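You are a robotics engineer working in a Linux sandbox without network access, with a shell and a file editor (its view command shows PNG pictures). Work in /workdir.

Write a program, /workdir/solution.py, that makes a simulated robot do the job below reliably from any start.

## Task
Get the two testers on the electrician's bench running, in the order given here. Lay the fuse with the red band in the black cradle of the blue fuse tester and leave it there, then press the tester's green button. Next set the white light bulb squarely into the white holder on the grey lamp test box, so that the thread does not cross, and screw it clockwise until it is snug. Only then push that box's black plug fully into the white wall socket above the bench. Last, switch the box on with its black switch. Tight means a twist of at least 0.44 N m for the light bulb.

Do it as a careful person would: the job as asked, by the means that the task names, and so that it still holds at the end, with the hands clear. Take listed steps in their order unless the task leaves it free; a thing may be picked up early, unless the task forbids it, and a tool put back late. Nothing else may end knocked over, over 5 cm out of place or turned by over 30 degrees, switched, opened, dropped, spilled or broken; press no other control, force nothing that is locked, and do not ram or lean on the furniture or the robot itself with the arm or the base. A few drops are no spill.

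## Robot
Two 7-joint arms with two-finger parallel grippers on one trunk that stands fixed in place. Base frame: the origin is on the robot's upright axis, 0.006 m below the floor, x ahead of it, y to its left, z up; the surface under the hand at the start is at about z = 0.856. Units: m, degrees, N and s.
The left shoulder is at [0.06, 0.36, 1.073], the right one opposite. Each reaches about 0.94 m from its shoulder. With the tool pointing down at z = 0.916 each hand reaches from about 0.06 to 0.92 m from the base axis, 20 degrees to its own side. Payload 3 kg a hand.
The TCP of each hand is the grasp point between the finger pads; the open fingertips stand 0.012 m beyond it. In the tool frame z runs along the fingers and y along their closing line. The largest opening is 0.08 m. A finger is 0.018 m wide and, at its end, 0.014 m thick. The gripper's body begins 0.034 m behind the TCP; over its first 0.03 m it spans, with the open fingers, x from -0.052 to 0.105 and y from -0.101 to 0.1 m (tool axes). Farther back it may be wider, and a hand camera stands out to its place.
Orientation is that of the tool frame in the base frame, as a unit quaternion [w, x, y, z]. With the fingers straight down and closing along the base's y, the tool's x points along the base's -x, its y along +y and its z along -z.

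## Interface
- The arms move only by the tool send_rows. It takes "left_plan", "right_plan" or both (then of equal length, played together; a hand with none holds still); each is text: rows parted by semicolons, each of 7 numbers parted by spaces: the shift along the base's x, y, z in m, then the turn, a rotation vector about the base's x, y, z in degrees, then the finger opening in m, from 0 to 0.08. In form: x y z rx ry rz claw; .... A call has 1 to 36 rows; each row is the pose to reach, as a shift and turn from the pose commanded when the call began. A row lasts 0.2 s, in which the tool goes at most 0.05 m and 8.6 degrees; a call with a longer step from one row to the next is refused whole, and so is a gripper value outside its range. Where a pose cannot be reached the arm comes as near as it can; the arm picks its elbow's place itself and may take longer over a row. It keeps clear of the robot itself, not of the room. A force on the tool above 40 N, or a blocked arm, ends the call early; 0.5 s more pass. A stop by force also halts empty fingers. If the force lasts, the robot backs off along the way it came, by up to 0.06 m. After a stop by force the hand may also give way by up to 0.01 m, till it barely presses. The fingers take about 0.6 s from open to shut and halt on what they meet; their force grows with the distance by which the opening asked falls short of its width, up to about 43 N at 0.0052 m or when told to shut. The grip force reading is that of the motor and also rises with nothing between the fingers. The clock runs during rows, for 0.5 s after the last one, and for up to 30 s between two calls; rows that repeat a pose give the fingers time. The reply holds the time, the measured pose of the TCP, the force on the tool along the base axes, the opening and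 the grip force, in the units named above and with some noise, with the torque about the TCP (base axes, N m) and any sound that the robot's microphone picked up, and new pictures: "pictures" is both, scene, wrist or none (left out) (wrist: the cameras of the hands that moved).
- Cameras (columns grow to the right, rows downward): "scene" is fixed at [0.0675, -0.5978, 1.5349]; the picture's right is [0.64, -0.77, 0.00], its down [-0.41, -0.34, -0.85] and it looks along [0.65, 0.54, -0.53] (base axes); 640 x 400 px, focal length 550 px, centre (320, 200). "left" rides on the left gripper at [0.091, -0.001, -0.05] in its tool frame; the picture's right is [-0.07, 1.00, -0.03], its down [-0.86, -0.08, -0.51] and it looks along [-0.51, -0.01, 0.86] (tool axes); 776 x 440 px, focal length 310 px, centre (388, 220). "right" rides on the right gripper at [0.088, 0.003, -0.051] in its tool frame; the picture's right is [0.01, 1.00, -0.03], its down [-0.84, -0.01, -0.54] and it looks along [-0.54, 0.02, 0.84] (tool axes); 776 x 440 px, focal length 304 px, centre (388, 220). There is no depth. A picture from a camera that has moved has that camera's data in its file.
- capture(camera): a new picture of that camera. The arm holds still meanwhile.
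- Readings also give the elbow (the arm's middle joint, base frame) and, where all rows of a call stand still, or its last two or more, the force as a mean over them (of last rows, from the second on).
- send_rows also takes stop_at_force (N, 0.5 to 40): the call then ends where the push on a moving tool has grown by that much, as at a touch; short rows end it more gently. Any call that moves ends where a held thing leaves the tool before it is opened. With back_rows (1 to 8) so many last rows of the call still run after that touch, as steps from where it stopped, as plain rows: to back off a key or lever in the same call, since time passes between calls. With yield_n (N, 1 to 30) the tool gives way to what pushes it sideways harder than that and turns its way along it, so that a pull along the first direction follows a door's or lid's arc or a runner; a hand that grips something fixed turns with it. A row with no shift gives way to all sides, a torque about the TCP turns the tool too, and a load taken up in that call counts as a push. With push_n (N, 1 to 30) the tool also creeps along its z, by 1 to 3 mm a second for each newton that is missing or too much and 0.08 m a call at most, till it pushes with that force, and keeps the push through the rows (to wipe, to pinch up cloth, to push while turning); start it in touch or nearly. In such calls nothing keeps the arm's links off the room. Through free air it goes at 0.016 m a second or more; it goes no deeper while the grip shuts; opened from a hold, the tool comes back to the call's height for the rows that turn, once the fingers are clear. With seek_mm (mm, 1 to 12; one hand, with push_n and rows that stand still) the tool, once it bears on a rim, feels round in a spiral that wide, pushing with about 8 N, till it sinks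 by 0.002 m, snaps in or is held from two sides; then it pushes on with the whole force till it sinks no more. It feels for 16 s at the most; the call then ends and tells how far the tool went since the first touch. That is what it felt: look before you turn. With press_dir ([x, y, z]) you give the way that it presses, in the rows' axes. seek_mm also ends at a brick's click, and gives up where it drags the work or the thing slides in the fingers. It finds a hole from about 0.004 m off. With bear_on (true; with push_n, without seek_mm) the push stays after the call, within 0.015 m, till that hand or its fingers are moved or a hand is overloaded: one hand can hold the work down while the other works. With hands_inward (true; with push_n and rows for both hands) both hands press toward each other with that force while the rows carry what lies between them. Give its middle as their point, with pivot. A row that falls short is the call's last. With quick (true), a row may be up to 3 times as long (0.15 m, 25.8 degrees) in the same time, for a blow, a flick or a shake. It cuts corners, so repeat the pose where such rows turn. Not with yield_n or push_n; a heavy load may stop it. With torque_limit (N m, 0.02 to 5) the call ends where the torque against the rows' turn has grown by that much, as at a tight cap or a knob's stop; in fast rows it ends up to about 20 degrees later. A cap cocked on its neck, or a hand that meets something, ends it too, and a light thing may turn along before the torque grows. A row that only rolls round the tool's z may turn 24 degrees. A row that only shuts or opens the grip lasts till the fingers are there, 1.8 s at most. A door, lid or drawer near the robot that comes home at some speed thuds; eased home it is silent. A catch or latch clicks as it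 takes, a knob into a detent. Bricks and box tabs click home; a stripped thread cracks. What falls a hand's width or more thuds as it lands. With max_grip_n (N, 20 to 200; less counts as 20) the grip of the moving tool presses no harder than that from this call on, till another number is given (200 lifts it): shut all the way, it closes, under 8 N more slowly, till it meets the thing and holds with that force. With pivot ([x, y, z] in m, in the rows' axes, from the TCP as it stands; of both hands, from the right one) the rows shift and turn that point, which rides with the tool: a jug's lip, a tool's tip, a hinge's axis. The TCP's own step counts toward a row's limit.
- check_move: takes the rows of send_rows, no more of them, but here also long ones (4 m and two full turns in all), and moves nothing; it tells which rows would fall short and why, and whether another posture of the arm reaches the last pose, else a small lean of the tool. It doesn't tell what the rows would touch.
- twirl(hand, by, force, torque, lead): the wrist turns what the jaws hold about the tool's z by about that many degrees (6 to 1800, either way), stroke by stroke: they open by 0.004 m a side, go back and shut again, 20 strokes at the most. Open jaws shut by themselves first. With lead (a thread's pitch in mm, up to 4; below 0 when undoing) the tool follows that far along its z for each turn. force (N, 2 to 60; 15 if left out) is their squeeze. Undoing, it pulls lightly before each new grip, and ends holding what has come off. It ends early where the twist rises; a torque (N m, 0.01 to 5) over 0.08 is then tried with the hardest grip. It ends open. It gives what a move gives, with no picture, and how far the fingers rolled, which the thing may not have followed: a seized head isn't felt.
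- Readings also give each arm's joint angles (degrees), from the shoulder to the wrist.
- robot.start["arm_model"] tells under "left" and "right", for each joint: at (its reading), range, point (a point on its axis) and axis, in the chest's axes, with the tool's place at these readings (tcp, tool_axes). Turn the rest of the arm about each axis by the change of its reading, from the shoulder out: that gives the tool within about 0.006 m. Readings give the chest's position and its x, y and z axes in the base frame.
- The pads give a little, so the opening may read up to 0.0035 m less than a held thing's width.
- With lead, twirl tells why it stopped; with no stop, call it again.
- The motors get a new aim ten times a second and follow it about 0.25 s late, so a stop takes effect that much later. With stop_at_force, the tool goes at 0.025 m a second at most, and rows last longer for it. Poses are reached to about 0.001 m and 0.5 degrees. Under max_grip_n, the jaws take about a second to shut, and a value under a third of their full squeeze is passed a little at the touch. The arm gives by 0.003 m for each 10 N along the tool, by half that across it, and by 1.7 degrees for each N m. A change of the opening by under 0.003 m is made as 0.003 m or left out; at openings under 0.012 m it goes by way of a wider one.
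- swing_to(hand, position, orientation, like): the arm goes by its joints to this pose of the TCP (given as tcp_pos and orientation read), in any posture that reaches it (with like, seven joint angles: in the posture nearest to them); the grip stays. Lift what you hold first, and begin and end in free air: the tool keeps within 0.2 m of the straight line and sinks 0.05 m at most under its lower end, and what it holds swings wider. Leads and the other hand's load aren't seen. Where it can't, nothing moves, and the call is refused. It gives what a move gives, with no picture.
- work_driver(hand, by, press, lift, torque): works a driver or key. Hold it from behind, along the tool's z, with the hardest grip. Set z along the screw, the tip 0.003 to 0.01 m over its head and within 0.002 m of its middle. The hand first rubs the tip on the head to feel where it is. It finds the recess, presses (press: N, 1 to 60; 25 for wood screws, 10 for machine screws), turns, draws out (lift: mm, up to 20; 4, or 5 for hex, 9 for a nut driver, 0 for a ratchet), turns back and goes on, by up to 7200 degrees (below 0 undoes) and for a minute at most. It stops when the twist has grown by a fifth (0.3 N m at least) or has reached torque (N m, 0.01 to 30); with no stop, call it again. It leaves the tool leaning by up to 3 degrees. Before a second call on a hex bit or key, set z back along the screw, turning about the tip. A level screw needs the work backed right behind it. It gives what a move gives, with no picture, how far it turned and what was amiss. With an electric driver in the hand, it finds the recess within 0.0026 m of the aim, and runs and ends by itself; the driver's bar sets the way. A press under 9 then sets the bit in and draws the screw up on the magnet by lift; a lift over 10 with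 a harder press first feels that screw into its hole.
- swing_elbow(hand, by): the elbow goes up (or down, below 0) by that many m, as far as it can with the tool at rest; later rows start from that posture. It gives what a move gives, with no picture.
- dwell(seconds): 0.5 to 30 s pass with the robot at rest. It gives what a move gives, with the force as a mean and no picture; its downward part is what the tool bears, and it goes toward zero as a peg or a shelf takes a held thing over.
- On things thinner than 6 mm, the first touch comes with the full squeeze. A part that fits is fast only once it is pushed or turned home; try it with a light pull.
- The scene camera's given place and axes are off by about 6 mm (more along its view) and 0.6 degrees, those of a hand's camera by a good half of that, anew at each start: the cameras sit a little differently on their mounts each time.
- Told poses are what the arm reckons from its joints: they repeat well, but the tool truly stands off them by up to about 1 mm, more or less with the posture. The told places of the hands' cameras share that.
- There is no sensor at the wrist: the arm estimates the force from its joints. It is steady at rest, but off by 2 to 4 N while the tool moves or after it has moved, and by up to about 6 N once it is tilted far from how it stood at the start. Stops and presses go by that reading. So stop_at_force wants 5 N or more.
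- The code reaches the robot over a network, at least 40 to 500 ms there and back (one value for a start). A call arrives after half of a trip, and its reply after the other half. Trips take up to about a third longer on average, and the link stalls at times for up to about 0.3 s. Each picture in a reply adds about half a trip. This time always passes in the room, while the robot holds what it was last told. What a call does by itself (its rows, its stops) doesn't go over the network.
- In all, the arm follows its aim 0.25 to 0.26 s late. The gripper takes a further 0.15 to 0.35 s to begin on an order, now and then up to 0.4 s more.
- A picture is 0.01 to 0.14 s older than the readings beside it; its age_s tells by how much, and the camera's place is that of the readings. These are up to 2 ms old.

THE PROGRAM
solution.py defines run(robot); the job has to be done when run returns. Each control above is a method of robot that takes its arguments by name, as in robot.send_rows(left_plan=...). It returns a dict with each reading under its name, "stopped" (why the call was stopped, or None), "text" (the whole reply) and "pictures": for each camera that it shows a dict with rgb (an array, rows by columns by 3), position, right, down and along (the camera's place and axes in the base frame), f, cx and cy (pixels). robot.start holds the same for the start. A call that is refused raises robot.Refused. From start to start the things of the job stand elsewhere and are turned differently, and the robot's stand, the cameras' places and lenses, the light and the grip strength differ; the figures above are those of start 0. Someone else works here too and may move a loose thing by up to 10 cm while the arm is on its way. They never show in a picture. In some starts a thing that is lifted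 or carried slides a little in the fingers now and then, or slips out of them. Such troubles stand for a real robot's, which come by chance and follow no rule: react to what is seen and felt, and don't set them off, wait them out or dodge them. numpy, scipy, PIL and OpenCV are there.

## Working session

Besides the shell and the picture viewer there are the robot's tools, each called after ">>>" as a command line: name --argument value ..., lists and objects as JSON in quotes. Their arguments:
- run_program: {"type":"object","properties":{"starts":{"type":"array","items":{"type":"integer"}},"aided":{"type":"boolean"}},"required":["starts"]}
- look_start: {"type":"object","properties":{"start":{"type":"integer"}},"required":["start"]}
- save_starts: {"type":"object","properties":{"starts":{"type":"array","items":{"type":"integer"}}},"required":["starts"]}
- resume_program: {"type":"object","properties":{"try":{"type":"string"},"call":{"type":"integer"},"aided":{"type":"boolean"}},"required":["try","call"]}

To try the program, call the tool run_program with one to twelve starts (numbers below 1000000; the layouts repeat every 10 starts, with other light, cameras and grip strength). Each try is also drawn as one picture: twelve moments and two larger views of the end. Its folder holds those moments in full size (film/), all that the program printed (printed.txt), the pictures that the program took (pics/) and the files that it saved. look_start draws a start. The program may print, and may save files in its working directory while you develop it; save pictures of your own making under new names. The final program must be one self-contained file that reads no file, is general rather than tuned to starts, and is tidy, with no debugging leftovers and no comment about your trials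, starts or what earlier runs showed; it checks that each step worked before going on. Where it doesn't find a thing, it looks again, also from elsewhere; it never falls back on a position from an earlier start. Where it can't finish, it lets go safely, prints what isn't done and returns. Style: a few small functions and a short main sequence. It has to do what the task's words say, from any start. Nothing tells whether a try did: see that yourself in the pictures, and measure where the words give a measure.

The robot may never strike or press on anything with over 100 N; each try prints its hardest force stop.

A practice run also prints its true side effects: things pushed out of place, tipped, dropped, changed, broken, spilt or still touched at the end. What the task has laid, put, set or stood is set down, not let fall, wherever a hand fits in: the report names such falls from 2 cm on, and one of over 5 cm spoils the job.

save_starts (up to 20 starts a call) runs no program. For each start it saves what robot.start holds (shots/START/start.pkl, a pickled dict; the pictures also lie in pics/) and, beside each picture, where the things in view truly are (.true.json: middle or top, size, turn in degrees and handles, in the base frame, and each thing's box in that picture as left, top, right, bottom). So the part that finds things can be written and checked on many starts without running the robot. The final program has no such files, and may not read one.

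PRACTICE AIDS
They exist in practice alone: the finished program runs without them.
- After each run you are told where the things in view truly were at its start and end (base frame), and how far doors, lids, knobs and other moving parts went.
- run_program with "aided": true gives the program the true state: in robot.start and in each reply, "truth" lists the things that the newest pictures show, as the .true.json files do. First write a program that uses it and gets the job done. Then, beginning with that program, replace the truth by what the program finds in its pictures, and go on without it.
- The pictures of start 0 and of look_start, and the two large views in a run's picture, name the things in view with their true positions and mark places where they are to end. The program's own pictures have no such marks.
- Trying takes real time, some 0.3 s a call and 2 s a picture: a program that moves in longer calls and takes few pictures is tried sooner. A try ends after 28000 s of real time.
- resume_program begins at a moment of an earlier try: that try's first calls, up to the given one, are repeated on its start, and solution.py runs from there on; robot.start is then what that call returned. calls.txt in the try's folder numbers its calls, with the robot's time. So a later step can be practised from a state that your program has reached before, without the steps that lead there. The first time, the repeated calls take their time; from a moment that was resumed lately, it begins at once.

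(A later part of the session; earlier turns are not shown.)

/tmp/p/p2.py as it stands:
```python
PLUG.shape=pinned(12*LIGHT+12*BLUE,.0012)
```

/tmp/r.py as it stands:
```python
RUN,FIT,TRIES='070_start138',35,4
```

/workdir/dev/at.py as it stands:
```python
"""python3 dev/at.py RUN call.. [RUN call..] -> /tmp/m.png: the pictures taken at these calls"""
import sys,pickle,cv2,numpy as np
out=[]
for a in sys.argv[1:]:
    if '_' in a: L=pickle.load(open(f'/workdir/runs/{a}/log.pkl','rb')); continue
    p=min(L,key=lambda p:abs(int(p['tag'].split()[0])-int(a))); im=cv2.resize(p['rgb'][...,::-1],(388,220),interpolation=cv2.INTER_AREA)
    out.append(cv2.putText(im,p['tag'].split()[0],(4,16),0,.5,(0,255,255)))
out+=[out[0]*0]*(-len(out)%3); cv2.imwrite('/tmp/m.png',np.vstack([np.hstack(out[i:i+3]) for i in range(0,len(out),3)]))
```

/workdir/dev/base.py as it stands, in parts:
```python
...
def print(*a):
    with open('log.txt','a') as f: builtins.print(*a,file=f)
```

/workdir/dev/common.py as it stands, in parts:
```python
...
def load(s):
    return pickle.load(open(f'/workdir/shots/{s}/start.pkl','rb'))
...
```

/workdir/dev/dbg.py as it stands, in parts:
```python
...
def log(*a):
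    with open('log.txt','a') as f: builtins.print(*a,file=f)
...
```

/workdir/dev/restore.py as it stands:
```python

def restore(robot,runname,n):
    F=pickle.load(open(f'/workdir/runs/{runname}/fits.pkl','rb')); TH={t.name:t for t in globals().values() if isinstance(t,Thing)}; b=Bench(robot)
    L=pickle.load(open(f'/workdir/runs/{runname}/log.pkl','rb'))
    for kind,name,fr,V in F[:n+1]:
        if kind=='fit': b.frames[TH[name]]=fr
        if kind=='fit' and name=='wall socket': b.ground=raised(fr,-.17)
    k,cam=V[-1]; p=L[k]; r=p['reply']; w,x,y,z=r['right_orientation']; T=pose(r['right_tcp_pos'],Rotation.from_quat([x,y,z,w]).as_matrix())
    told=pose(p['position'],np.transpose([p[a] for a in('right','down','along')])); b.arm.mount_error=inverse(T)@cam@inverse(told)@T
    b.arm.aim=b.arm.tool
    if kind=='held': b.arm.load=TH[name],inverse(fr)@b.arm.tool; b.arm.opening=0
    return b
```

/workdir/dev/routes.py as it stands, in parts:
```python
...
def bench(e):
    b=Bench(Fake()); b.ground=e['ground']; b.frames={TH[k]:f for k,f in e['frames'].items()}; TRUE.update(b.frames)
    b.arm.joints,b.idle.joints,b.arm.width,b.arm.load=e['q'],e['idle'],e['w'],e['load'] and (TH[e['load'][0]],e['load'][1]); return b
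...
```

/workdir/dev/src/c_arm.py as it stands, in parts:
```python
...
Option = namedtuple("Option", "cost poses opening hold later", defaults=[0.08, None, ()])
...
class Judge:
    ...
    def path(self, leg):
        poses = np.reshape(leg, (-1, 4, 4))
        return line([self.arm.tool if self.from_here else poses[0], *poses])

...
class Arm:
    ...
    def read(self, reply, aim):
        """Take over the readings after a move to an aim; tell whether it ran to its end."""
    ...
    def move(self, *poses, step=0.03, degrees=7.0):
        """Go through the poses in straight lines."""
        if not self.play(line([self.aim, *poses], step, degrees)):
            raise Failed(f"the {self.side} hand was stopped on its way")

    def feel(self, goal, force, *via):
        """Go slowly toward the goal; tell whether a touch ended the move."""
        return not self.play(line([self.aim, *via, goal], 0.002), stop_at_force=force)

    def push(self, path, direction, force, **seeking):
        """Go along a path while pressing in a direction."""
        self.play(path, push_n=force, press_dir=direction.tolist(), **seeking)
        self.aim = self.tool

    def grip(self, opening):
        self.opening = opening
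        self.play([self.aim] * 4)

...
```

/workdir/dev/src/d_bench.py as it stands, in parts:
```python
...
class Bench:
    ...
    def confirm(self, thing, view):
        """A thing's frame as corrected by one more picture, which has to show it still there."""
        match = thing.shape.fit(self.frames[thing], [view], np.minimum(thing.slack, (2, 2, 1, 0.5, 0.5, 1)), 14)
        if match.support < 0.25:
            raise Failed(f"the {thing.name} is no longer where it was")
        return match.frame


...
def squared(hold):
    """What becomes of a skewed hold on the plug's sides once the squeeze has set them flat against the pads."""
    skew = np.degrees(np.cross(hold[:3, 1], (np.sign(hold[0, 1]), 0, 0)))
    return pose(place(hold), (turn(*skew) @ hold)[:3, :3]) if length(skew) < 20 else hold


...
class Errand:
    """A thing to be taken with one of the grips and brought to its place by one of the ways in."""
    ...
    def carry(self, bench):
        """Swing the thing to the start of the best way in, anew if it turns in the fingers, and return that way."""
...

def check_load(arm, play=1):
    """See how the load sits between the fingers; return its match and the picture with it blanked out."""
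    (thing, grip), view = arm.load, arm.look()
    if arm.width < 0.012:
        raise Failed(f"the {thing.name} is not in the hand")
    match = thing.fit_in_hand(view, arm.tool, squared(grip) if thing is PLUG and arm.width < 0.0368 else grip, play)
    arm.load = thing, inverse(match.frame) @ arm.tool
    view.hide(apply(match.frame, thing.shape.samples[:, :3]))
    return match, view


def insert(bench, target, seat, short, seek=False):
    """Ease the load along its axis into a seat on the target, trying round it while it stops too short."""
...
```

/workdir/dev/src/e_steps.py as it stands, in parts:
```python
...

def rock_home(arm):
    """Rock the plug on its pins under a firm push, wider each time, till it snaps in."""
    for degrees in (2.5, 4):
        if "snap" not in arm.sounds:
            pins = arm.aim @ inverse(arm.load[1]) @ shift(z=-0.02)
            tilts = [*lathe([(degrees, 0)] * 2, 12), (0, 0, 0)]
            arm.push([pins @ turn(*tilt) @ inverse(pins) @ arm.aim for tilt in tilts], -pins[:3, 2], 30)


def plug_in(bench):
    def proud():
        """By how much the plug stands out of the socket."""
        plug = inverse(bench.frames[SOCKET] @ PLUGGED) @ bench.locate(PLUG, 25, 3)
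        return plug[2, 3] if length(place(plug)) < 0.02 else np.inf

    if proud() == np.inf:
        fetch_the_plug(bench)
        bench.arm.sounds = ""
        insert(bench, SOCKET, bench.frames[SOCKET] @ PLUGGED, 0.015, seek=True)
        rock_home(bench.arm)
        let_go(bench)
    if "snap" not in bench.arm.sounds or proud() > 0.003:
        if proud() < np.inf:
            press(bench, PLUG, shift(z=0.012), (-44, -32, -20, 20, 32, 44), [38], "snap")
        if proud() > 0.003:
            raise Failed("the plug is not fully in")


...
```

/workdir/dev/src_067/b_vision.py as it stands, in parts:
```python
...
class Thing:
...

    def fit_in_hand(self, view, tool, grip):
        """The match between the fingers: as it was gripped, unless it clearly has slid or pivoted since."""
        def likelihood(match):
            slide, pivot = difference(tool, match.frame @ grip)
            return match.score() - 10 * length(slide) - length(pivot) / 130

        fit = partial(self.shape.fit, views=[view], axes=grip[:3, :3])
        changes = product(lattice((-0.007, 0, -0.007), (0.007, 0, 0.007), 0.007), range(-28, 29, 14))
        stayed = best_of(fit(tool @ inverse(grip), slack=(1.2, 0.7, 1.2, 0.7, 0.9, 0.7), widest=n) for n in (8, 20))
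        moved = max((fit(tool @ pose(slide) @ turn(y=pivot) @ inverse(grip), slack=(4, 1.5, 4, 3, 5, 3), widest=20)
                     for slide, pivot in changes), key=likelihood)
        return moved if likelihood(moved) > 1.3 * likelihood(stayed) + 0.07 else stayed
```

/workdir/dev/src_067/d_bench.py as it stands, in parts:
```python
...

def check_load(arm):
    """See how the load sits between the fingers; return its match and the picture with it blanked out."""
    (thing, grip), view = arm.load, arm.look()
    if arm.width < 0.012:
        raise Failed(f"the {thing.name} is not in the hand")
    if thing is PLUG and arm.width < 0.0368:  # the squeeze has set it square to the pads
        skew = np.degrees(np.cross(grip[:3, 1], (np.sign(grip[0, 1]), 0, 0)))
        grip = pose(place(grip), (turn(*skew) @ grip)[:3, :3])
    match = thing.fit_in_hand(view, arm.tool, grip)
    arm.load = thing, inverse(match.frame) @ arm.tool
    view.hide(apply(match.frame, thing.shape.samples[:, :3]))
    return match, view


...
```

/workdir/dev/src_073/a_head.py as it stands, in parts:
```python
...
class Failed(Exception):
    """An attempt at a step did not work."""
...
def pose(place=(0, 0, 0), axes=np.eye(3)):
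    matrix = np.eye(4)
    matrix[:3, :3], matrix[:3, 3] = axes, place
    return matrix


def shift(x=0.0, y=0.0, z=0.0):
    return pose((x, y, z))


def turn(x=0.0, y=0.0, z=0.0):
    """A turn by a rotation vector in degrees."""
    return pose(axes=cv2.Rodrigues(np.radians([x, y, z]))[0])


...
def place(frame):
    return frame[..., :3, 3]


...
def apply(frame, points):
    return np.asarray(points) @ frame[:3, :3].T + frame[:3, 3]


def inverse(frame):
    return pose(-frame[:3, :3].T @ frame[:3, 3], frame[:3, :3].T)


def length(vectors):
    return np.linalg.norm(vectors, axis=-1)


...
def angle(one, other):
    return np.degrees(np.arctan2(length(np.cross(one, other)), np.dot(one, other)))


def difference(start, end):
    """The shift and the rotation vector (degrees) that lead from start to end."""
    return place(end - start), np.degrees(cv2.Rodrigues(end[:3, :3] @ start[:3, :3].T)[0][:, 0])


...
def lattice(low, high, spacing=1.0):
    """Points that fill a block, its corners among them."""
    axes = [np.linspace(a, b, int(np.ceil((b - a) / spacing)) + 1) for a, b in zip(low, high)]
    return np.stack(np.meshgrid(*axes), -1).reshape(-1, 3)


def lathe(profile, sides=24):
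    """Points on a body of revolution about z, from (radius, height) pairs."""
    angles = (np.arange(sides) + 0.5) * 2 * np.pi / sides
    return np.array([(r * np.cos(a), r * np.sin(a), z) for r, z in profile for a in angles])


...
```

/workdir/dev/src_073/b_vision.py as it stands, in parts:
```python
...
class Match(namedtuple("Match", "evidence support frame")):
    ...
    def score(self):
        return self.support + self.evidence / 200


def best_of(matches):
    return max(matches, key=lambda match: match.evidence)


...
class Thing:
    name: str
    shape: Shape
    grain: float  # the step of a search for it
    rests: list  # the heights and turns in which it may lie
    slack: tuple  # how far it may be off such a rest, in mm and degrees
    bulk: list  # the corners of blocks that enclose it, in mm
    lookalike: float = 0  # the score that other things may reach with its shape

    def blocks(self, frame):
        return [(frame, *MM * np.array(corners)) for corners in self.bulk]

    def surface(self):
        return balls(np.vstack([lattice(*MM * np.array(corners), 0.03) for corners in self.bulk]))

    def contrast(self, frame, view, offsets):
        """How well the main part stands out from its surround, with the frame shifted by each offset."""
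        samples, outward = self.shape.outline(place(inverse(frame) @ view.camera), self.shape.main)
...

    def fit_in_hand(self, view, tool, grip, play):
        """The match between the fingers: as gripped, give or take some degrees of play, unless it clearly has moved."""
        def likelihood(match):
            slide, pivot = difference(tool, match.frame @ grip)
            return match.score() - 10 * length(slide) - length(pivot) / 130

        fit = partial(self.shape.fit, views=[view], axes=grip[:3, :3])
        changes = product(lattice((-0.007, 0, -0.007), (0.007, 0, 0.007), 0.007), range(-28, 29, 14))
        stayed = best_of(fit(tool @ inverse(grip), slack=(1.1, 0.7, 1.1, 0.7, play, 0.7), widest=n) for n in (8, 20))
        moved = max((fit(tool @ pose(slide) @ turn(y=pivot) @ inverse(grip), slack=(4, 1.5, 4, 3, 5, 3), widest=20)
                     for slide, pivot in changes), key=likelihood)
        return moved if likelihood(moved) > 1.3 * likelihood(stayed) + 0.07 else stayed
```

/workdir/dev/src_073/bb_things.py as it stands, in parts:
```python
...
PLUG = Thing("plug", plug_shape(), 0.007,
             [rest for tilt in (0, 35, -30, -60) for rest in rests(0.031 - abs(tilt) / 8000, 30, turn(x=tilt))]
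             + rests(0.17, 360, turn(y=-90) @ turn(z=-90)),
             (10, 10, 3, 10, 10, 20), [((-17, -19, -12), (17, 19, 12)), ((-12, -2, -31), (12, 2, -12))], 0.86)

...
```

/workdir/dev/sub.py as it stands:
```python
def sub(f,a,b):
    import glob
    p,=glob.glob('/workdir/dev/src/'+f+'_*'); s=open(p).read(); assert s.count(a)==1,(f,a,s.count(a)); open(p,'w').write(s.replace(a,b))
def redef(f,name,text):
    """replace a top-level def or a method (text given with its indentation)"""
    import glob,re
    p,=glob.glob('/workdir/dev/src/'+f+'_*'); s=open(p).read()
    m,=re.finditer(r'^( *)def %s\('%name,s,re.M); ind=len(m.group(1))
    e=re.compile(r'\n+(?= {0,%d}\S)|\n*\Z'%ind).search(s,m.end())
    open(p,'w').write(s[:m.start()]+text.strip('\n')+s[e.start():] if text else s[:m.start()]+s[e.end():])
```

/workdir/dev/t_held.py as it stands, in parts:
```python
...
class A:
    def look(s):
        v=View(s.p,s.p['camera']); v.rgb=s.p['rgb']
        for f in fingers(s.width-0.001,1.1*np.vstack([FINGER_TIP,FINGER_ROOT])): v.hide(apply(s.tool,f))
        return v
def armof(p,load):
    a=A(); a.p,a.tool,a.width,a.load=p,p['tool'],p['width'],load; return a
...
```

```bash
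cd /workdir; grep -E '^.(18[3-9]|19[0-5]) ' runs/074_start188/log.txt | cut -c1-130; grep -E '^.(18[5-9]|19[0-1]) ' runs/074_start208/log.txt | cut -c1-130; cat > dev/x_side.py <<'E'

def run(robot):
    b=restore(robot,RUN,FIT); arm=b.arm
    r=robot.dwell(seconds=1); log(r['text'][:600])
    n=(arm.tool@inverse(arm.load[1]))[:3,2]; a=arm.aim
    for s in (1,-1):
        log('touch',arm.feel(a@shift(y=s*0.006),8),place(inverse(a)@arm.tool))
    check_load(arm)
E
echo "RUN,FIT='074_start188',38" > /tmp/r.py; dev/mk dev/restore.py /tmp/r.py dev/x_side.py && echo ok
```

```text
!183 send_rows r t 367.5 [0.8772, -0.467, 0.9999] F [-0.9, -0.8, 0.4] M [-0.12, 0.06, 0.13] w 0.0373 q [-43, 52, 41, 85, -61, 9, 2
.184 send_rows r t 384.7 [0.8836, -0.4671, 0.9969] F [-9.2, 3.6, -3.6] M [-0.1, -0.06, -0.05] w 0.0362 q [-39, 51, 36, 83, -61, 7,
.185 picture 43
.186 send_rows r t 386.8 [0.8644, -0.4673, 0.9984] F [0.5, 1.3, -0.1] M [-0.1, -0.09, 0.1] w 0.0362 q [-39, 47, 33, 88, -63, 3, 25
.187 picture 44
.188 send_rows r t 388.9 [0.865, -0.4667, 1.0017] F [0.9, -0.5, -0.6] M [-0.2, -0.14, 0.26] w 0.0362 q [-33, 43, 25, 88, -61, 4, 4
!189 send_rows r t 391.5 [0.8792, -0.4669, 1.0031] F [-3.0, 0.3, 1.1] M [-0.05, 0.03, 0.03] w 0.0362 q [-33, 46, 27, 85, -59, 7, 3
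.190 send_rows r t 408.5 [0.8841, -0.4657, 0.9978] F [-9.6, 3.3, -6.7] M [-0.13, -0.29, 0.2] w 0.0361 q [-32, 47, 28, 84, -55, 6, 
.191 picture 45
.192 send_rows r t 414.7 [0.8873, -0.4656, 0.9962] F [-27.4, 4.4, -6.6] M [-0.17, 0.08, 0.54] w 0.036 q [-33, 48, 29, 82, -55, 8, 
.193 send_rows r t 420.3 [0.8883, -0.4659, 0.9958] F [-25.8, 3.3, -9.0] M [-0.17, 0.04, 0.4] w 0.036 q [-34, 49, 31, 82, -57, 9, 3
.194 send_rows r t 423.1 [0.8872, -0.4664, 0.9944] F [0.2, 1.1, -0.4] M [-0.13, -0.07, -0.09] w 0.052 q [-35, 49, 32, 82, -56, 9, 
.195 send_rows r t 424.9 [0.8421, -0.4644, 1.0681] F [1.1, 0.8, -0.3] M [-0.12, -0.06, -0.05] w 0.052 q [-41, 35, 35, 95, -53, 8, 
!185 send_rows r t 388.0 [0.8758, -0.4676, 1.0084] F [2.7, -1.1, 0.9] M [-0.11, 0.07, -0.04] w 0.0378 q [-40, 48, 38, 88, -43, 5, 
!186 send_rows r t 391.2 [0.8825, -0.4678, 1.0085] F [3.3, -0.9, 1.6] M [-0.04, 0.23, -0.09] w 0.0378 q [-40, 50, 38, 86, -43, 7, 
.187 picture 43
.188 send_rows r t 397.7 [0.8908, -0.4677, 1.0089] F [-28.4, 3.9, 2.1] M [0.13, -0.08, -0.62] w 0.0378 q [-38, 50, 36, 83, -44, 7,
!189 send_rows r t 401.3 [0.8907, -0.4675, 1.0086] F [-6.6, -1.9, 1.5] M [0.31, 0.04, -0.21] w 0.0374 q [-35, 50, 32, 84, -46, 2, 
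.190 send_rows r t 403.8 [0.8906, -0.4675, 1.0086] F [1.5, -3.2, 1.1] M [0.27, 0.11, 0.26] w 0.053 q [-35, 49, 32, 84, -46, 2, 14]
.191 send_rows r t 405.5 [0.8369, -0.4709, 1.0488] F [4.0, -1.5, -0.3] M [0.11, 0.15, 0.1] w 0.053 q [-44, 38, 37, 98, -45, 0, 14]
ok
```

>>> resume_program --try "074_start188" --call 193 --aided true

```text
start 188: the program ran to its end; ended at 425 s after 4 calls; force stops 0; side effects: lamp tester plug is still touched; picture: runs/075_start188/film.png
truly, at the start (base frame, m): red fuse middle [0.394, 0.106, 0.854], turned -7.0 degrees; fuse cradle top [0.51, 0.193, 0.887], turned -90.0 degrees; fuse test button middle [0.595, 0.148, 0.891], slid to -0.0 (shut 0.0, open 0.004); lamp test box middle [0.782, -0.414, 0.893], turned 7.0 degrees; lamp test box plug middle [0.891, -0.282, 0.867], turned 113.0 degrees; lamp test box socket middle [0.922, -0.468, 1.016], turned -92.0 degrees; saddles drawer middle [0.839, -0.265, 1.303], slid to 0.025 (shut 0.0, open 0.128); pins packet middle [0.829, -0.064, 1.366], turned -96.0 degrees; markers drawer middle [0.839, -0.265, 1.238], slid to 0.025 (shut 0.0, open 0.128); earths drawer middle [0.864, -0.265, 1.368], slid to 0.0 (shut 0.0, open 0.128); blanks drawer middle [0.849, 0.035, 1.368], slid to 0.0252 (shut 0.0, open 0.128); pins drawer middle [0.846, -0.065, 1.368], slid to 0.0251 (shut 0.0, open 0.128); markers packet middle [0.862, -0.265, 1.236], turned -88.0 degrees; bushes packet middle [0.859, -0.072, 1.236], turned -109.0 degrees; caps drawer middle [0.875, 0.034, 1.303], slid to -0.0 (shut 0.0, open 0.128); spares drawer middle [0.871, -0.066, 1.303], slid to -0.0 (shut 0.0, open 0.128)
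truly, at the end (base frame, m): red fuse middle [0.502, 0.19, 0.896], turned 89.0 degrees; fuse cradle top [0.511, 0.193, 0.887], turned -90.0 degrees; fuse test button middle [0.595, 0.148, 0.891], slid to -0.0 (shut 0.0, open 0.004); lamp test box middle [0.781, -0.414, 0.893], turned 8.0 degrees; lamp test box plug middle [0.894, -0.471, 1.017], turned -93.0 degrees; lamp test box socket middle [0.922, -0.468, 1.016], turned -92.0 degrees; lamp test box cord middle [0.924, -0.397, 0.937]; light bulb middle [0.741, -0.419, 0.971], turned 74.0 degrees; markers drawer middle [0.839, -0.265, 1.238], slid to 0.025 (shut 0.0, open 0.128); saddles drawer middle [0.839, -0.265, 1.303], slid to 0.025 (shut 0.0, open 0.128); lock rings packet middle [0.845, -0.165, 1.236], turned -92.0 degrees; cable connector middle [0.564, -0.64, 0.856], turned -2.0 degrees; lock rings drawer middle [0.843, -0.165, 1.238], slid to 0.025 (shut 0.0, open 0.128); double socket plate middle [0.531, -0.353, 0.859], turned -90.0 degrees; double socket plate middle [0.529, -0.351, 0.85], turned -94.0 degrees; cable connector middle [0.555, -0.684, 0.856], turned -36.0 degrees
truly, parts that move: fuse test button slides from 0 (shut) to 4 (open) mm: -0 at the start, -0 to 3.4 on the way, -0 at the end; saddles drawer slides from 0 (shut) to 128 (open) mm: 25 at the start, 25 to 25 on the way, 25 at the end; markers drawer slides from 0 (shut) to 128 (open) mm: 25 at the start, 25 to 25 on the way, 25 at the end; earths drawer slides from 0 (shut) to 128 (open) mm: 0 at the start, 0 to 0 on the way, 0 at the end; blanks drawer slides from 0 (shut) to 128 (open) mm: 25.2 at the start, 25.2 to 25.2 on the way, 25.2 at the end; pins drawer slides from 0 (shut) to 128 (open) mm: 25.1 at the start,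 25.1 to 25.1 on the way, 25.1 at the end; caps drawer slides from 0 (shut) to 128 (open) mm: -0 at the start, -0 to -0 on the way, -0 at the end; spares drawer slides from 0 (shut) to 128 (open) mm: -0 at the start, -0 to -0 on the way, -0 at the end
```

```bash
cd /workdir; cut -c1-200 runs/075_start188/log.txt | grep -v '^left\|^chest'; python3 dev/at.py 075_start188 4 2>&1 | tail -1
```

```text
.1 dwell r t 422.0 [0.8881, -0.4659, 0.9959] F [-25.8, 3.4, -8.7] M [-0.16, 0.02, 0.43] w 0.036 q [-34, 49, 31, 82, -57, 9, 34]  {'seconds': 1}  
t: 422.0
right_tcp_pos: [0.8881, -0.4659, 0.9959]
right_orientation: [0.416, 0.034, 0.909, -0.001]
right_contact_force: [-25.8, 3.4, -8.7]
right_mean force: [-25.87, 3.43, -8.66]
right_moment: [-0.16, 0.02, 0.43]
right_gripper_width: 0.036
right_grasp_for
!2 send_rows r t 423.6 [0.8875, -0.465, 0.9943] F [-2.9, 0.8, -3.8] M [-0.18, -0.07, 0.1] w 0.036 q [-34, 49, 30, 82, -57, 9, 35]  {'stop_at_force': 8}  stopped in row 3 (right hand): the force on the
touch True [0.0016 0.0008 0.0005]
.3 send_rows r t 425.0 [0.8881, -0.4692, 0.9941] F [-4.2, 5.2, -4.4] M [-0.12, 0.23, 0.26] w 0.036 q [-35, 49, 31, 82, -56, 9, 34]  {'stop_at_force': 8}  
touch False [ 0.0011 -0.0033  0.0012]
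.4 picture 0
#0 [4] held plug sup 0.36 ev 5 err [10.8 -0.  -5.9] yaw -93 tilt 89.8 (true -93 137)
#    slide [ 1.3 -1.   2.1] [-0.  -0.1 -1.2] w 0.036
cpu 1 pictures 1
```

```bash
cd /workdir; cat > dev/t_lib.py <<'E'
import sys; sys.path.insert(0,'/workdir/dev')
from t_held import *
out=[]
for n,s in enumerate(pickle.load(open('/tmp/held_plug.pkl','rb'))):
    if n%2!=int(sys.argv[1]) or s['pics'][0]['id']<'05': continue
    load=PLUG,s['grip']
    for k,p in enumerate(s['pics']):
        a=armof(p,load); view=a.look(); grip=squared(load[1]) if a.width<.0368 else load[1]; tool=a.tool
        m,_=check_load(a); load=a.load
        if not(k and 60<p['t'].get('tilt',0)<150): continue
        def rec(m): sl,pv=difference(tool,m.frame@grip); return m.score(),length(sl),length(pv),angle(m.frame[:3,2],(0,0,1))-p['t']['tilt'],1000*length(apply(m.frame,(0,0,-.0095))-p['t']['centre'])
        fit=partial(PLUG.shape.fit,views=[view],axes=grip[:3,:3])
        st={pl:rec(best_of(fit(tool@inverse(grip),slack=(1.1,.7,1.1,.7,pl,.7),widest=n) for n in(8,20))) for pl in(1,3,6,10)}
        mv=[rec(fit(tool@pose(sl)@turn(y=pv)@inverse(grip),slack=(4,1.5,4,3,5,3),widest=20)) for sl,pv in product(lattice((-.007,0,-.007),(.007,0,.007),.007),range(-42,43,14))]
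        out.append((p['id'],k,st,np.array(mv)))
pickle.dump(out,open('/tmp/lib%s.pkl'%sys.argv[1],'wb'))
E
(OMP_NUM_THREADS=1 python3 dev/t_lib.py 0 & OMP_NUM_THREADS=1 python3 dev/t_lib.py 1; wait) 2>&1 | tail -5 | cut -c1-200; cat > /tmp/t2.py <<'E'
import pickle,numpy as np
D=pickle.load(open('/tmp/lib0.pkl','rb'))+pickle.load(open('/tmp/lib1.pkl','rb')); print(len(D))
for pl,b,f,c in[(1,130,.3,.07),(3,130,.3,.07),(6,130,.3,.07),(3,200,.1,.023),(3,300,.1,.023),(3,390,.1,.023),(3,300,.15,.05),(3,400,.2,.05),(1,400,.2,.05),(1,400,.3,.03),(1,300,.2,.05),(1,250,.2,.04),(6,400,.05,.01),(10,1300,.03,.007)]:
    E=[];S=[]
    for id,k,st,mv in D:
        L=lambda r:r[...,0]-10*r[...,1]-r[...,2]/b; s=np.array(st[pl]); m=mv[L(mv).argmax()]; r=m if L(m)>(1+f)*L(s)+c else s; E.append((abs(r[3]),r[4]))
        if abs(r[3])>11: S.append('%s:%.0f'%(id[1:],r[3]))
    E=np.array(E); print(pl,b,f,c,'t>5,8,11,20:',[(int((E[:,0]>t).sum())) for t in(5,8,11,20)],'e>3.5',(E[:,1]>3.5).sum(),E.mean(0).round(2),*S[:9])
E
python3 /tmp/t2.py | cut -c1-230
```

```text
228
1 130 0.3 0.07 t>5,8,11,20: [14, 10, 5, 3] e>3.5 21 [1.69 1.99] 74_168#35:-12 66_116#72:-15 74_188#32:-31 74_188#33:-31 74_188#35:-39
3 130 0.3 0.07 t>5,8,11,20: [14, 8, 5, 3] e>3.5 14 [1.79 1.95] 74_168#35:-11 66_116#72:-15 74_188#32:-31 74_188#33:-29 74_188#35:-38
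6 130 0.3 0.07 t>5,8,11,20: [16, 5, 4, 3] e>3.5 14 [1.82 1.96] 66_116#72:-15 74_188#32:-31 74_188#33:-25 74_188#35:-36
3 200 0.1 0.023 t>5,8,11,20: [16, 8, 5, 2] e>3.5 13 [1.72 1.94] 74_168#35:-11 66_116#72:-15 74_188#32:-31 74_188#33:-16 74_188#35:-38
3 300 0.1 0.023 t>5,8,11,20: [16, 7, 4, 1] e>3.5 12 [1.59 1.92] 74_168#35:-11 66_116#72:-15 74_188#32:-31 74_188#33:-16
3 390 0.1 0.023 t>5,8,11,20: [17, 7, 3, 0] e>3.5 10 [1.53 1.87] 74_168#35:-11 66_116#72:-15 74_188#33:-16
3 300 0.15 0.05 t>5,8,11,20: [15, 8, 5, 2] e>3.5 12 [1.72 1.92] 74_168#35:-11 66_116#72:-15 74_188#32:-31 74_188#33:-16 74_188#35:-38
3 400 0.2 0.05 t>5,8,11,20: [14, 8, 5, 2] e>3.5 11 [1.71 1.88] 74_168#35:-11 66_116#72:-15 74_188#32:-31 74_188#33:-16 74_188#35:-38
1 400 0.2 0.05 t>5,8,11,20: [17, 10, 5, 3] e>3.5 17 [1.7  1.93] 74_168#35:-12 66_116#72:-15 74_188#32:-31 74_188#33:-31 74_188#35:-39
1 400 0.3 0.03 t>5,8,11,20: [14, 10, 5, 3] e>3.5 17 [1.66 1.91] 74_168#35:-12 66_116#72:-15 74_188#32:-31 74_188#33:-31 74_188#35:-39
1 300 0.2 0.05 t>5,8,11,20: [16, 10, 5, 3] e>3.5 18 [1.68 1.96] 74_168#35:-12 66_116#72:-15 74_188#32:-31 74_188#33:-31 74_188#35:-39
1 250 0.2 0.04 t>5,8,11,20: [17, 10, 5, 3] e>3.5 19 [1.69 1.97] 74_168#35:-12 66_116#72:-15 74_188#32:-31 74_188#33:-31 74_188#35:-39
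6 400 0.05 0.01 t>5,8,11,20: [17, 5, 2, 0] e>3.5 15 [1.59 1.92] 66_116#72:-15 74_188#33:-16
10 1300 0.03 0.007 t>5,8,11,20: [25, 8, 5, 2] e>3.5 20 [2.07 2.09] 64_113#33:-41 74_168#32:13 66_116#72:-15 70_135#35:-27 74_188#33:-16
```

```bash
cd /workdir; python3 - <<'E'
import sys; sys.path.insert(0,'dev')
from sub import *
sub('b','length(pivot) / 130','length(pivot) / 130 / play')
sub('b','likelihood(moved) > 1.3 * likelihood(stayed) + 0.07 else','likelihood(moved) > likelihood(stayed) * (1 + 0.3 / play) + 0.07 / play else')
E
echo 'check_load=partial(check_load,play=3)' > /tmp/p3.py; echo 'check_load=partial(check_load,play=2)' > /tmp/p2.py; (OMP_NUM_THREADS=1 python3 dev/t_held.py plug /tmp/p3.py > /tmp/o3 2>&1 & OMP_NUM_THREADS=1 python3 dev/t_held.py bulb /tmp/p3.py > /tmp/ob3 2>&1; OMP_NUM_THREADS=1 python3 dev/t_held.py bulb > /tmp/ob1 2>&1; wait); tail -32 /tmp/o3 | cut -c1-120; tail -n 12 /tmp/ob3 /tmp/ob1 | cut -c1-120
```

```text
042_14#13 w36 0.60 e1 t-0 | 0.43 e11 t11 | 0.35 e9 t4
043_7#14 w45 0.46 e4 t2 | 0.52 e1 t-2
044_2#43 w36 0.54 e1 t-2 | 0.55 e3 t-4 | 0.55 e2 t-5 | 0.53 e2 t-4
044_5#30 w36 0.60 e1 t0 | 0.60 e1 t-4 | 0.63 e1 t-5 | 0.60 e1 t-4
044_7#30 w45 0.50 e13 t9 | 0.57 e1 t0
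047_17#30 w42 0.41 e23 t-9 | 0.35 e23 t6
053_17#2 w40 0.51 e1 t-2 | 0.61 e1 t7
056_17#2 w40 0.48 e1 t-5
060_106#38 w38 0.44 e3 t-0 | 0.48 e2 t-0 | 0.50 e1 t-0 | 0.40 e3 t-7
064_113#29 w36 0.69 e1 t1 | 0.67 e2 t6 | 0.64 e1 t6 | 0.46 e2 t8
064_118#36 w53 0.75 e0 t-0 | 0.76 e1 t-0 | 0.76 e1 t-0 | 0.41 e6 t1
066_116#57 w36 0.42 e18 t-131 | 0.43 e18 t-2 | 0.41 e19 t-2 | 0.39 e19 t-0
066_116#68 w36 0.67 e1 t1 | 0.66 e0 t0 | 0.69 e1 t-4 | 0.42 e11 t-16
066_120#29 w36 0.81 e2 t-0 | 0.65 e1 t1 | 0.62 e1 t1 | 0.50 e2 t7
066_123#29 w36 0.79 e1 t0 | 0.62 e2 t3 | 0.60 e2 t1 | 0.48 e3 t5
066_127#30 w40 0.52 e1 t-0 | 0.50 e1 t1 | 0.50 e2 t1 | 0.59 e9 t-0
067_128#15 w36 0.54 e1 t2 | 0.55 e4 t-7 | 0.58 e3 t-6 | 0.55 e3 t-6
068_127#0 w40 0.58 e5 t0 | 0.56 e2 t0 | 0.55 e2 t0 | 0.63 e1 t0
069_136#30 w36 0.50 e4 t2 | 0.55 e3 t-1 | 0.53 e2 t-1 | 0.53 e3 t-2
069_137#39 w40 0.57 e3 t-0 | 0.59 e4 t0 | 0.58 e4 t0 | 0.51 e3 t0
069_138#39 w36 0.52 e1 t5 | 0.56 e2 t-3 | 0.58 e2 t-4 | 0.51 e1 t-4
070_133#30 w36 0.66 e1 t2 | 0.59 e1 t-1 | 0.61 e1 t0 | 0.51 e1 t5
072_138#3 w40 0.35 e10 t-8 | 0.61 e4 t-1
072_138#8 w44 0.60 e5 t-7 | 0.54 e5 t-6
073_138#31 w36 0.51 e1 t6 | 0.57 e2 t-2 | 0.59 e3 t-2 | 0.52 e2 t-3
073_149#47 w40 0.60 e2 t8 | 0.60 e2 t-0 | 0.60 e2 t-0 | 0.53 e2 t0
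073_158#31 w36 0.56 e4 t6 | 0.50 e5 t7 | 0.53 e6 t6
074_158#37 w36 0.52 e4 t3 | 0.57 e2 t-5 | 0.59 e3 t-5 | 0.56 e3 t-4
074_168#31 w36 0.48 e2 t-1 | 0.46 e3 t-9 | 0.46 e3 t-8 | 0.44 e3 t-9
074_178#39 w36 0.53 e3 t-1 | 0.56 e3 t-7 | 0.59 e2 t-7 | 0.49 e3 t-8
074_188#31 w36 0.66 e1 t2 | 0.60 e2 t-3 | 0.58 e2 t-3 | 0.63 e4 t1
['plug', '/tmp/p3.py'] n 477 e>3.5 28 t>4.5 37 median [1.31 0.69 0.59] sup p5 0.43 179s
==> /tmp/ob3 <==
041_8#8 w57 0.64 e1 t0 | 0.42 e3 t-0 | 0.41 e4 t1
066_128#24 w30 0.61 e1 t1 | 0.12 e116 t-76
069_137#32 w58 0.58 e2 t0 | 0.57 e4 t-1 | 0.57 e3 t-1
['bulb', '/tmp/p3.py'] n 277 e>3.5 3 t>4.5 1 median [1.23 0.48 0.57] sup p5 0.43 119s

==> /tmp/ob1 <==
041_8#8 w57 0.63 e1 t0 | 0.41 e3 t-0 | 0.41 e4 t0
066_128#24 w30 0.61 e1 t1 | 0.10 e114 t-77
069_137#32 w58 0.58 e2 t0 | 0.57 e4 t-1 | 0.57 e3 t-1
['bulb'] n 277 e>3.5 3 t>4.5 1 median [1.26 0.44 0.57] sup p5 0.43 115s
```

```bash
cd /workdir; python3 - <<'E'
import sys; sys.path.insert(0,'dev')
from sub import *
sub('b','length(pivot) / 130 / play','length(pivot) / 400')
sub('b','likelihood(stayed) * (1 + 0.3 / play) + 0.07 / play else','1.12 * likelihood(stayed) + 0.025 else')
E
(OMP_NUM_THREADS=1 python3 dev/t_held.py plug > /tmp/o3 2>&1 & OMP_NUM_THREADS=1 python3 dev/t_held.py fuse > /tmp/ob3 2>&1; OMP_NUM_THREADS=1 python3 dev/t_held.py bulb > /tmp/ob1 2>&1; wait); tail -32 /tmp/o3 | cut -c1-120; tail -n 12 /tmp/ob3 /tmp/ob1 | cut -c1-120
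```

```text
041_7#13 w45 0.46 e8 t4
041_8#15 w36 0.61 e2 t3 | 0.61 e1 t-2 | 0.52 e3 t-5 | 0.57 e2 t-5
042_14#13 w36 0.60 e1 t-0 | 0.44 e11 t11 | 0.31 e11 t15
043_7#14 w45 0.46 e4 t2 | 0.58 e1 t-1
044_7#30 w45 0.50 e13 t9 | 0.57 e1 t0
045_7#9 w36 0.58 e7 t2 | 0.56 e1 t1 | 0.52 e1 t1 | 0.55 e5 t-2
047_17#30 w42 0.41 e23 t-9 | 0.32 e25 t6
047_24#38 w53 0.76 e1 t-2 | 0.73 e2 t-1 | 0.73 e2 t-1 | 0.58 e5 t-1
060_103#31 w35 0.71 e2 t2 | 0.68 e1 t2 | 0.65 e1 t2 | 0.54 e0 t5
061_100#29 w36 0.72 e1 t-0 | 0.63 e1 t0 | 0.64 e1 t0 | 0.43 e3 t-11
064_113#29 w36 0.67 e1 t2 | 0.67 e2 t7 | 0.62 e1 t7 | 0.48 e2 t8
066_116#57 w36 0.45 e18 t-131 | 0.40 e18 t-3 | 0.40 e19 t-3 | 0.41 e18 t-1
066_116#68 w36 0.67 e1 t1 | 0.66 e0 t0 | 0.69 e1 t-4 | 0.42 e11 t-16
066_123#29 w36 0.79 e1 t0 | 0.62 e2 t3 | 0.60 e2 t1 | 0.48 e3 t5
067_128#15 w36 0.54 e1 t1 | 0.54 e4 t-8 | 0.56 e4 t-8 | 0.52 e3 t-8
068_127#0 w40 0.58 e5 t0 | 0.55 e4 t0 | 0.58 e4 t-0 | 0.56 e3 t0
069_136#30 w36 0.50 e4 t2 | 0.55 e3 t-1 | 0.53 e2 t-1 | 0.53 e3 t-2
069_137#39 w40 0.57 e3 t-0 | 0.60 e4 t0 | 0.58 e4 t0 | 0.50 e3 t0
069_138#39 w36 0.51 e1 t5 | 0.55 e2 t-2 | 0.57 e2 t-2 | 0.50 e1 t-1
070_133#30 w36 0.74 e0 t-1 | 0.64 e1 t5 | 0.63 e1 t5 | 0.52 e1 t6
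072_138#3 w40 0.35 e10 t-8 | 0.61 e4 t-1
072_138#8 w44 0.60 e5 t-7 | 0.54 e5 t-6
072_138#15 w40 0.57 e3 t-6 | 0.66 e2 t-6
073_138#31 w36 0.51 e1 t6 | 0.56 e2 t-0 | 0.58 e3 t-0 | 0.52 e2 t-1
073_158#31 w36 0.56 e4 t6 | 0.55 e6 t8 | 0.51 e7 t6
074_158#37 w36 0.52 e4 t3 | 0.55 e2 t-5 | 0.57 e3 t-5 | 0.54 e3 t-5
074_166#30 w35 0.61 e1 t-0 | 0.64 e1 t1 | 0.66 e1 t1 | 0.48 e4 t3
074_168#31 w36 0.48 e2 t-1 | 0.43 e3 t-10 | 0.44 e3 t-10 | 0.44 e3 t-12
074_178#39 w36 0.52 e3 t-1 | 0.56 e2 t-7 | 0.59 e2 t-7 | 0.49 e3 t-8
074_188#31 w36 0.65 e1 t1 | 0.60 e2 t-3 | 0.57 e2 t-3 | 0.63 e4 t1
['plug'] n 477 e>3.5 33 t>4.5 40 median [1.29 0.67 0.59] sup p5 0.42 167s
==> /tmp/ob3 <==
061_109#12 w16 0.50 e4 t1 | 0.41 e4 t2 | 0.44 e3 t2
061_110#12 w49 0.57 e10 t0 | 0.36 e13 t0 | 0.52 e11 t0
064_115#13 w16 0.51 e1 t-1 | 0.55 e8 t2 | 0.52 e8 t2
066_120#12 w49 0.64 e9 t0 | 0.59 e9 t0 | 0.59 e9 t0
066_123#12 w16 0.63 e1 t5 | 0.50 e1 t1 | 0.50 e1 t1
069_132#12 w49 0.29 e232 t0 | 0.36 e223 t0 | 0.34 e223 t0
070_133#12 w16 0.58 e1 t5 | 0.58 e1 t5 | 0.57 e2 t5
070_141#12 w16 0.43 e3 t9 | 0.43 e3 t9 | 0.47 e3 t9
074_168#13 w16 0.61 e3 t6 | 0.47 e3 t6 | 0.47 e3 t6
074_176#20 w16 0.47 e2 t1 | 0.56 e4 t7 | 0.57 e4 t7
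074_198#13 w16 0.52 e1 t1 | 0.52 e3 t-1 | 0.52 e4 t-1
['fuse'] n 239 e>3.5 27 t>4.5 21 median [1.45 0.76 0.53] sup p5 0.40 63s

==> /tmp/ob1 <==
041_8#8 w57 0.63 e1 t0 | 0.41 e3 t-0 | 0.41 e4 t0
066_128#24 w30 0.61 e1 t1 | 0.10 e114 t-77
069_137#32 w58 0.58 e2 t0 | 0.57 e4 t-1 | 0.57 e3 t-1
['bulb'] n 277 e>3.5 3 t>4.5 1 median [1.26 0.44 0.57] sup p5 0.43 110s
```

```bash
cd /workdir; python3 - <<'E'
import sys; sys.path.insert(0,'dev')
from sub import *
sub('b','length(pivot) / 400','length(pivot) / 130 / self.play')
sub('b','''        return moved if likelihood(moved) > 1.12 * likelihood(stayed) + 0.025 else stayed''','''        gain = likelihood(moved) - likelihood(stayed)
        return moved if gain * self.play > 0.3 * likelihood(stayed) + 0.07 else stayed''')
sub('b','''    def fit_in_hand(self, view, tool, grip, play):
        """The match between the fingers: as gripped, give or take some degrees of play, unless it clearly has moved."""''','''    def fit_in_hand(self, view, tool, grip):
        """The match between the fingers: as gripped, give or take its play, unless it clearly has moved."""''')
sub('b','''        stayed = best_of(fit(tool @ inverse(grip), slack=(1.1, 0.7, 1.1, 0.7, play, 0.7), widest=n) for n in (8, 20))''','''        stayed = best_of(fit(tool @ inverse(grip), slack=(1.1, 0.7, 1.1, 0.7, self.play, 0.7), widest=widest)
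                         for widest in (8, 20))''')
sub('b','''may reach with its shape
''','''may reach with its shape
    play: float = 1  # how readily it turns between the fingers, in degrees
''')
sub('bb','(12, 2, -12))], 0.86)','(12, 2, -12))], 0.86, 3)')
sub('d','def check_load(arm, play=1):','def check_load(arm):')
sub('d','else grip, play)','else grip)')
redef('d','insert','''def insert(bench, target, seat, short):
    """Ease the load along its axis into a seat on the target, trying round it while it stops too short."""
    arm, thing, seat = bench.arm, bench.arm.load[0], inverse(bench.frames[target]) @ seat
    for tried, aside in enumerate([(0, 0, 0), (0, 0, 0), *lathe([(0.005 if thing is PLUG else 0.002, 0)], 6)]):
        match, view = check_load(arm)
        if match.support < 0.22:
            raise Failed(f"the {thing.name} sits askew in the hand")
        seen = bench.confirm(target, view)  # less exact, but a try may have moved the target
        goal = (seen if tried else bench.frames[target]) @ seat @ pose(aside)
        if length(difference(match.frame, goal)[1]) > 15:
            Errand(thing, [], [Option(0, goal @ [shift(z=0.028), shift(z=0.009)])]).carry(bench)
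        arm.move(goal @ shift(z=0.026) @ arm.load[1], step=0.005, degrees=3)
        touched = arm.feel(goal @ shift(z=-0.0075) @ arm.load[1], 6)
        if thing is PLUG:
            arm.push([arm.aim] * 2, -goal[:3, 2], 12, seek_mm=6)
            check_load(arm)
        reached = inverse(goal) @ arm.tool @ inverse(arm.load[1])
        if touched and reached[2, 3] < short and reached[2, 2] > 0.98 and (thing is not PLUG or rock_home(arm)):
            return
        arm.move(goal @ shift(z=0.028 - reached[2, 3]) @ reached @ arm.load[1], step=0.005)
    raise Failed(f"the {thing.name} does not go into the {target.name}")


def rock_home(arm):
    """Rock the plug on its pins under a firm push, wider each time; tell whether it snaps in or is held sideways."""
    arm.sounds = ""
    for degrees in (2.5, 4):
        pins = arm.aim @ inverse(arm.load[1]) @ shift(z=-0.02)
        tilts = [*lathe([(degrees, 0)] * 2, 12), (0, 0, 0)]
        arm.push([pins @ turn(*tilt) @ inverse(pins) @ arm.aim for tilt in tilts], -pins[:3, 2], 30)
        if "snap" in arm.sounds:
            return True
    arm.grip(0)
    middle = arm.aim
    held = arm.feel(middle @ shift(y=0.006), 10)
    arm.move(middle)
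    return held
''')
s=open('dev/src/e_steps.py').read(); i=s.index('def rock_home'); j=s.index('def plug_in'); open('dev/src/e_steps.py','w').write(s[:i]+s[j:])
sub('e','''0.015, seek=True)
        rock_home(bench.arm)
''','''0.015)
''')
E
grep -c 'seek_mm.*snap' runs/0[5-7]*/log.txt | grep -v ':0' | head; sed -n '/^def plug_in/,/^def ways_to_switch/p' dev/src/e_steps.py
```

```text
def plug_in(bench):
    def proud():
        """By how much the plug stands out of the socket."""
        plug = inverse(bench.frames[SOCKET] @ PLUGGED) @ bench.locate(PLUG, 25, 3)
        return plug[2, 3] if length(place(plug)) < 0.02 else np.inf

    if proud() == np.inf:
        fetch_the_plug(bench)
        bench.arm.sounds = ""
        insert(bench, SOCKET, bench.frames[SOCKET] @ PLUGGED, 0.015)
        let_go(bench)
    if "snap" not in bench.arm.sounds or proud() > 0.003:
        if proud() < np.inf:
            press(bench, PLUG, shift(z=0.012), (-44, -32, -20, 20, 32, 44), [38], "snap")
        if proud() > 0.003:
            raise Failed("the plug is not fully in")


def ways_to_switch(box):
```

```bash
cd /workdir; python3 - <<'E'
import sys; sys.path.insert(0,'dev')
from sub import *
sub('d','''    arm.sounds = ""
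    for degrees in (2.5, 4):''','''    for degrees in (2.5, 4):''')
E
cat dev/t_odd.py | cut -c1-220 | head -30; python3 dev/at.py 074_start188 197 200 203 209 212 215 218 250 253 2>&1 | tail -1; grep -E '^.(19[6-9]|2[0-5][0-9]) picture' runs/074_start188/log.txt | tr '\n' ' '
```

```text
"""python3 dev/t_odd.py odd|plain : the close search for the plug, as notice does it"""
import sys,time; sys.path.insert(0,'/workdir/dev')
from cases import *
R=[]
for c in pickle.load(open('/tmp/%s.pkl'%sys.argv[1],'rb')):
    V=[]
    for p in c['pics']:
        v=View(p,p['camera']); V.append(v)
        for f in fingers(p['width']-0.001,1.1*np.vstack([FINGER_TIP,FINGER_ROOT])): v.hide(apply(p['tool'],f))
    t=c['t']; mid=apply(inverse(c['ground']),place(c['old']))[:2]; low,high=np.clip([mid-.057,mid+.057],(-.55,-.3),(-.02,.92)); t0=time.time()
    m=PLUG.fit(V,list(PLUG.guesses(V,c['ground'],low,high))); f=m.frame
    e=1000*length(apply(f,(0,0,-.0095))-t['centre']); dt=angle(f[:3,2],(0,0,1))-t['tilt']; ok=e<5 and abs(dt)<8; R.append((ok,m.support,m.evidence,m.score(),time.time()-t0))
    if not ok or sys.argv[1]=='odd' and len(sys.argv)>2 or m.score()<1.1: print('ok ' if ok else 'BAD',c['id'],'true %.0f/%.0f'%(t['yaw'],t['tilt']),'sup %.2f ev %.0f score %.2f err %.1f dt %.0f dy %.0f'%(m.support,m.evi
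R=np.array(R); print(sys.argv[1],len(R),'ok',R[:,0].sum(),'score ok',np.percentile(R[R[:,0]>0,3],[0,10,50]).round(2),'time %.1f'%R[:,4].mean())
.198 picture 46 .201 picture 47 .203 picture 48 .208 picture 49 .212 picture 50 .215 picture 51 .218 picture 52 .224 picture 53 .227 picture 54 .229 picture 55 .233 picture 56 .235 picture 57 .238 picture 58 .244 picture 59 .247 picture 60 .249 picture 61 .253 picture 62 .255 picture 63 .258 picture 64 
```

```bash
cd /workdir; python3 dev/at.py 074_start188 198 201 203 208 212 215 218 224 227 249 253 258 2>&1 | tail -1
```

```text
(no output)
```

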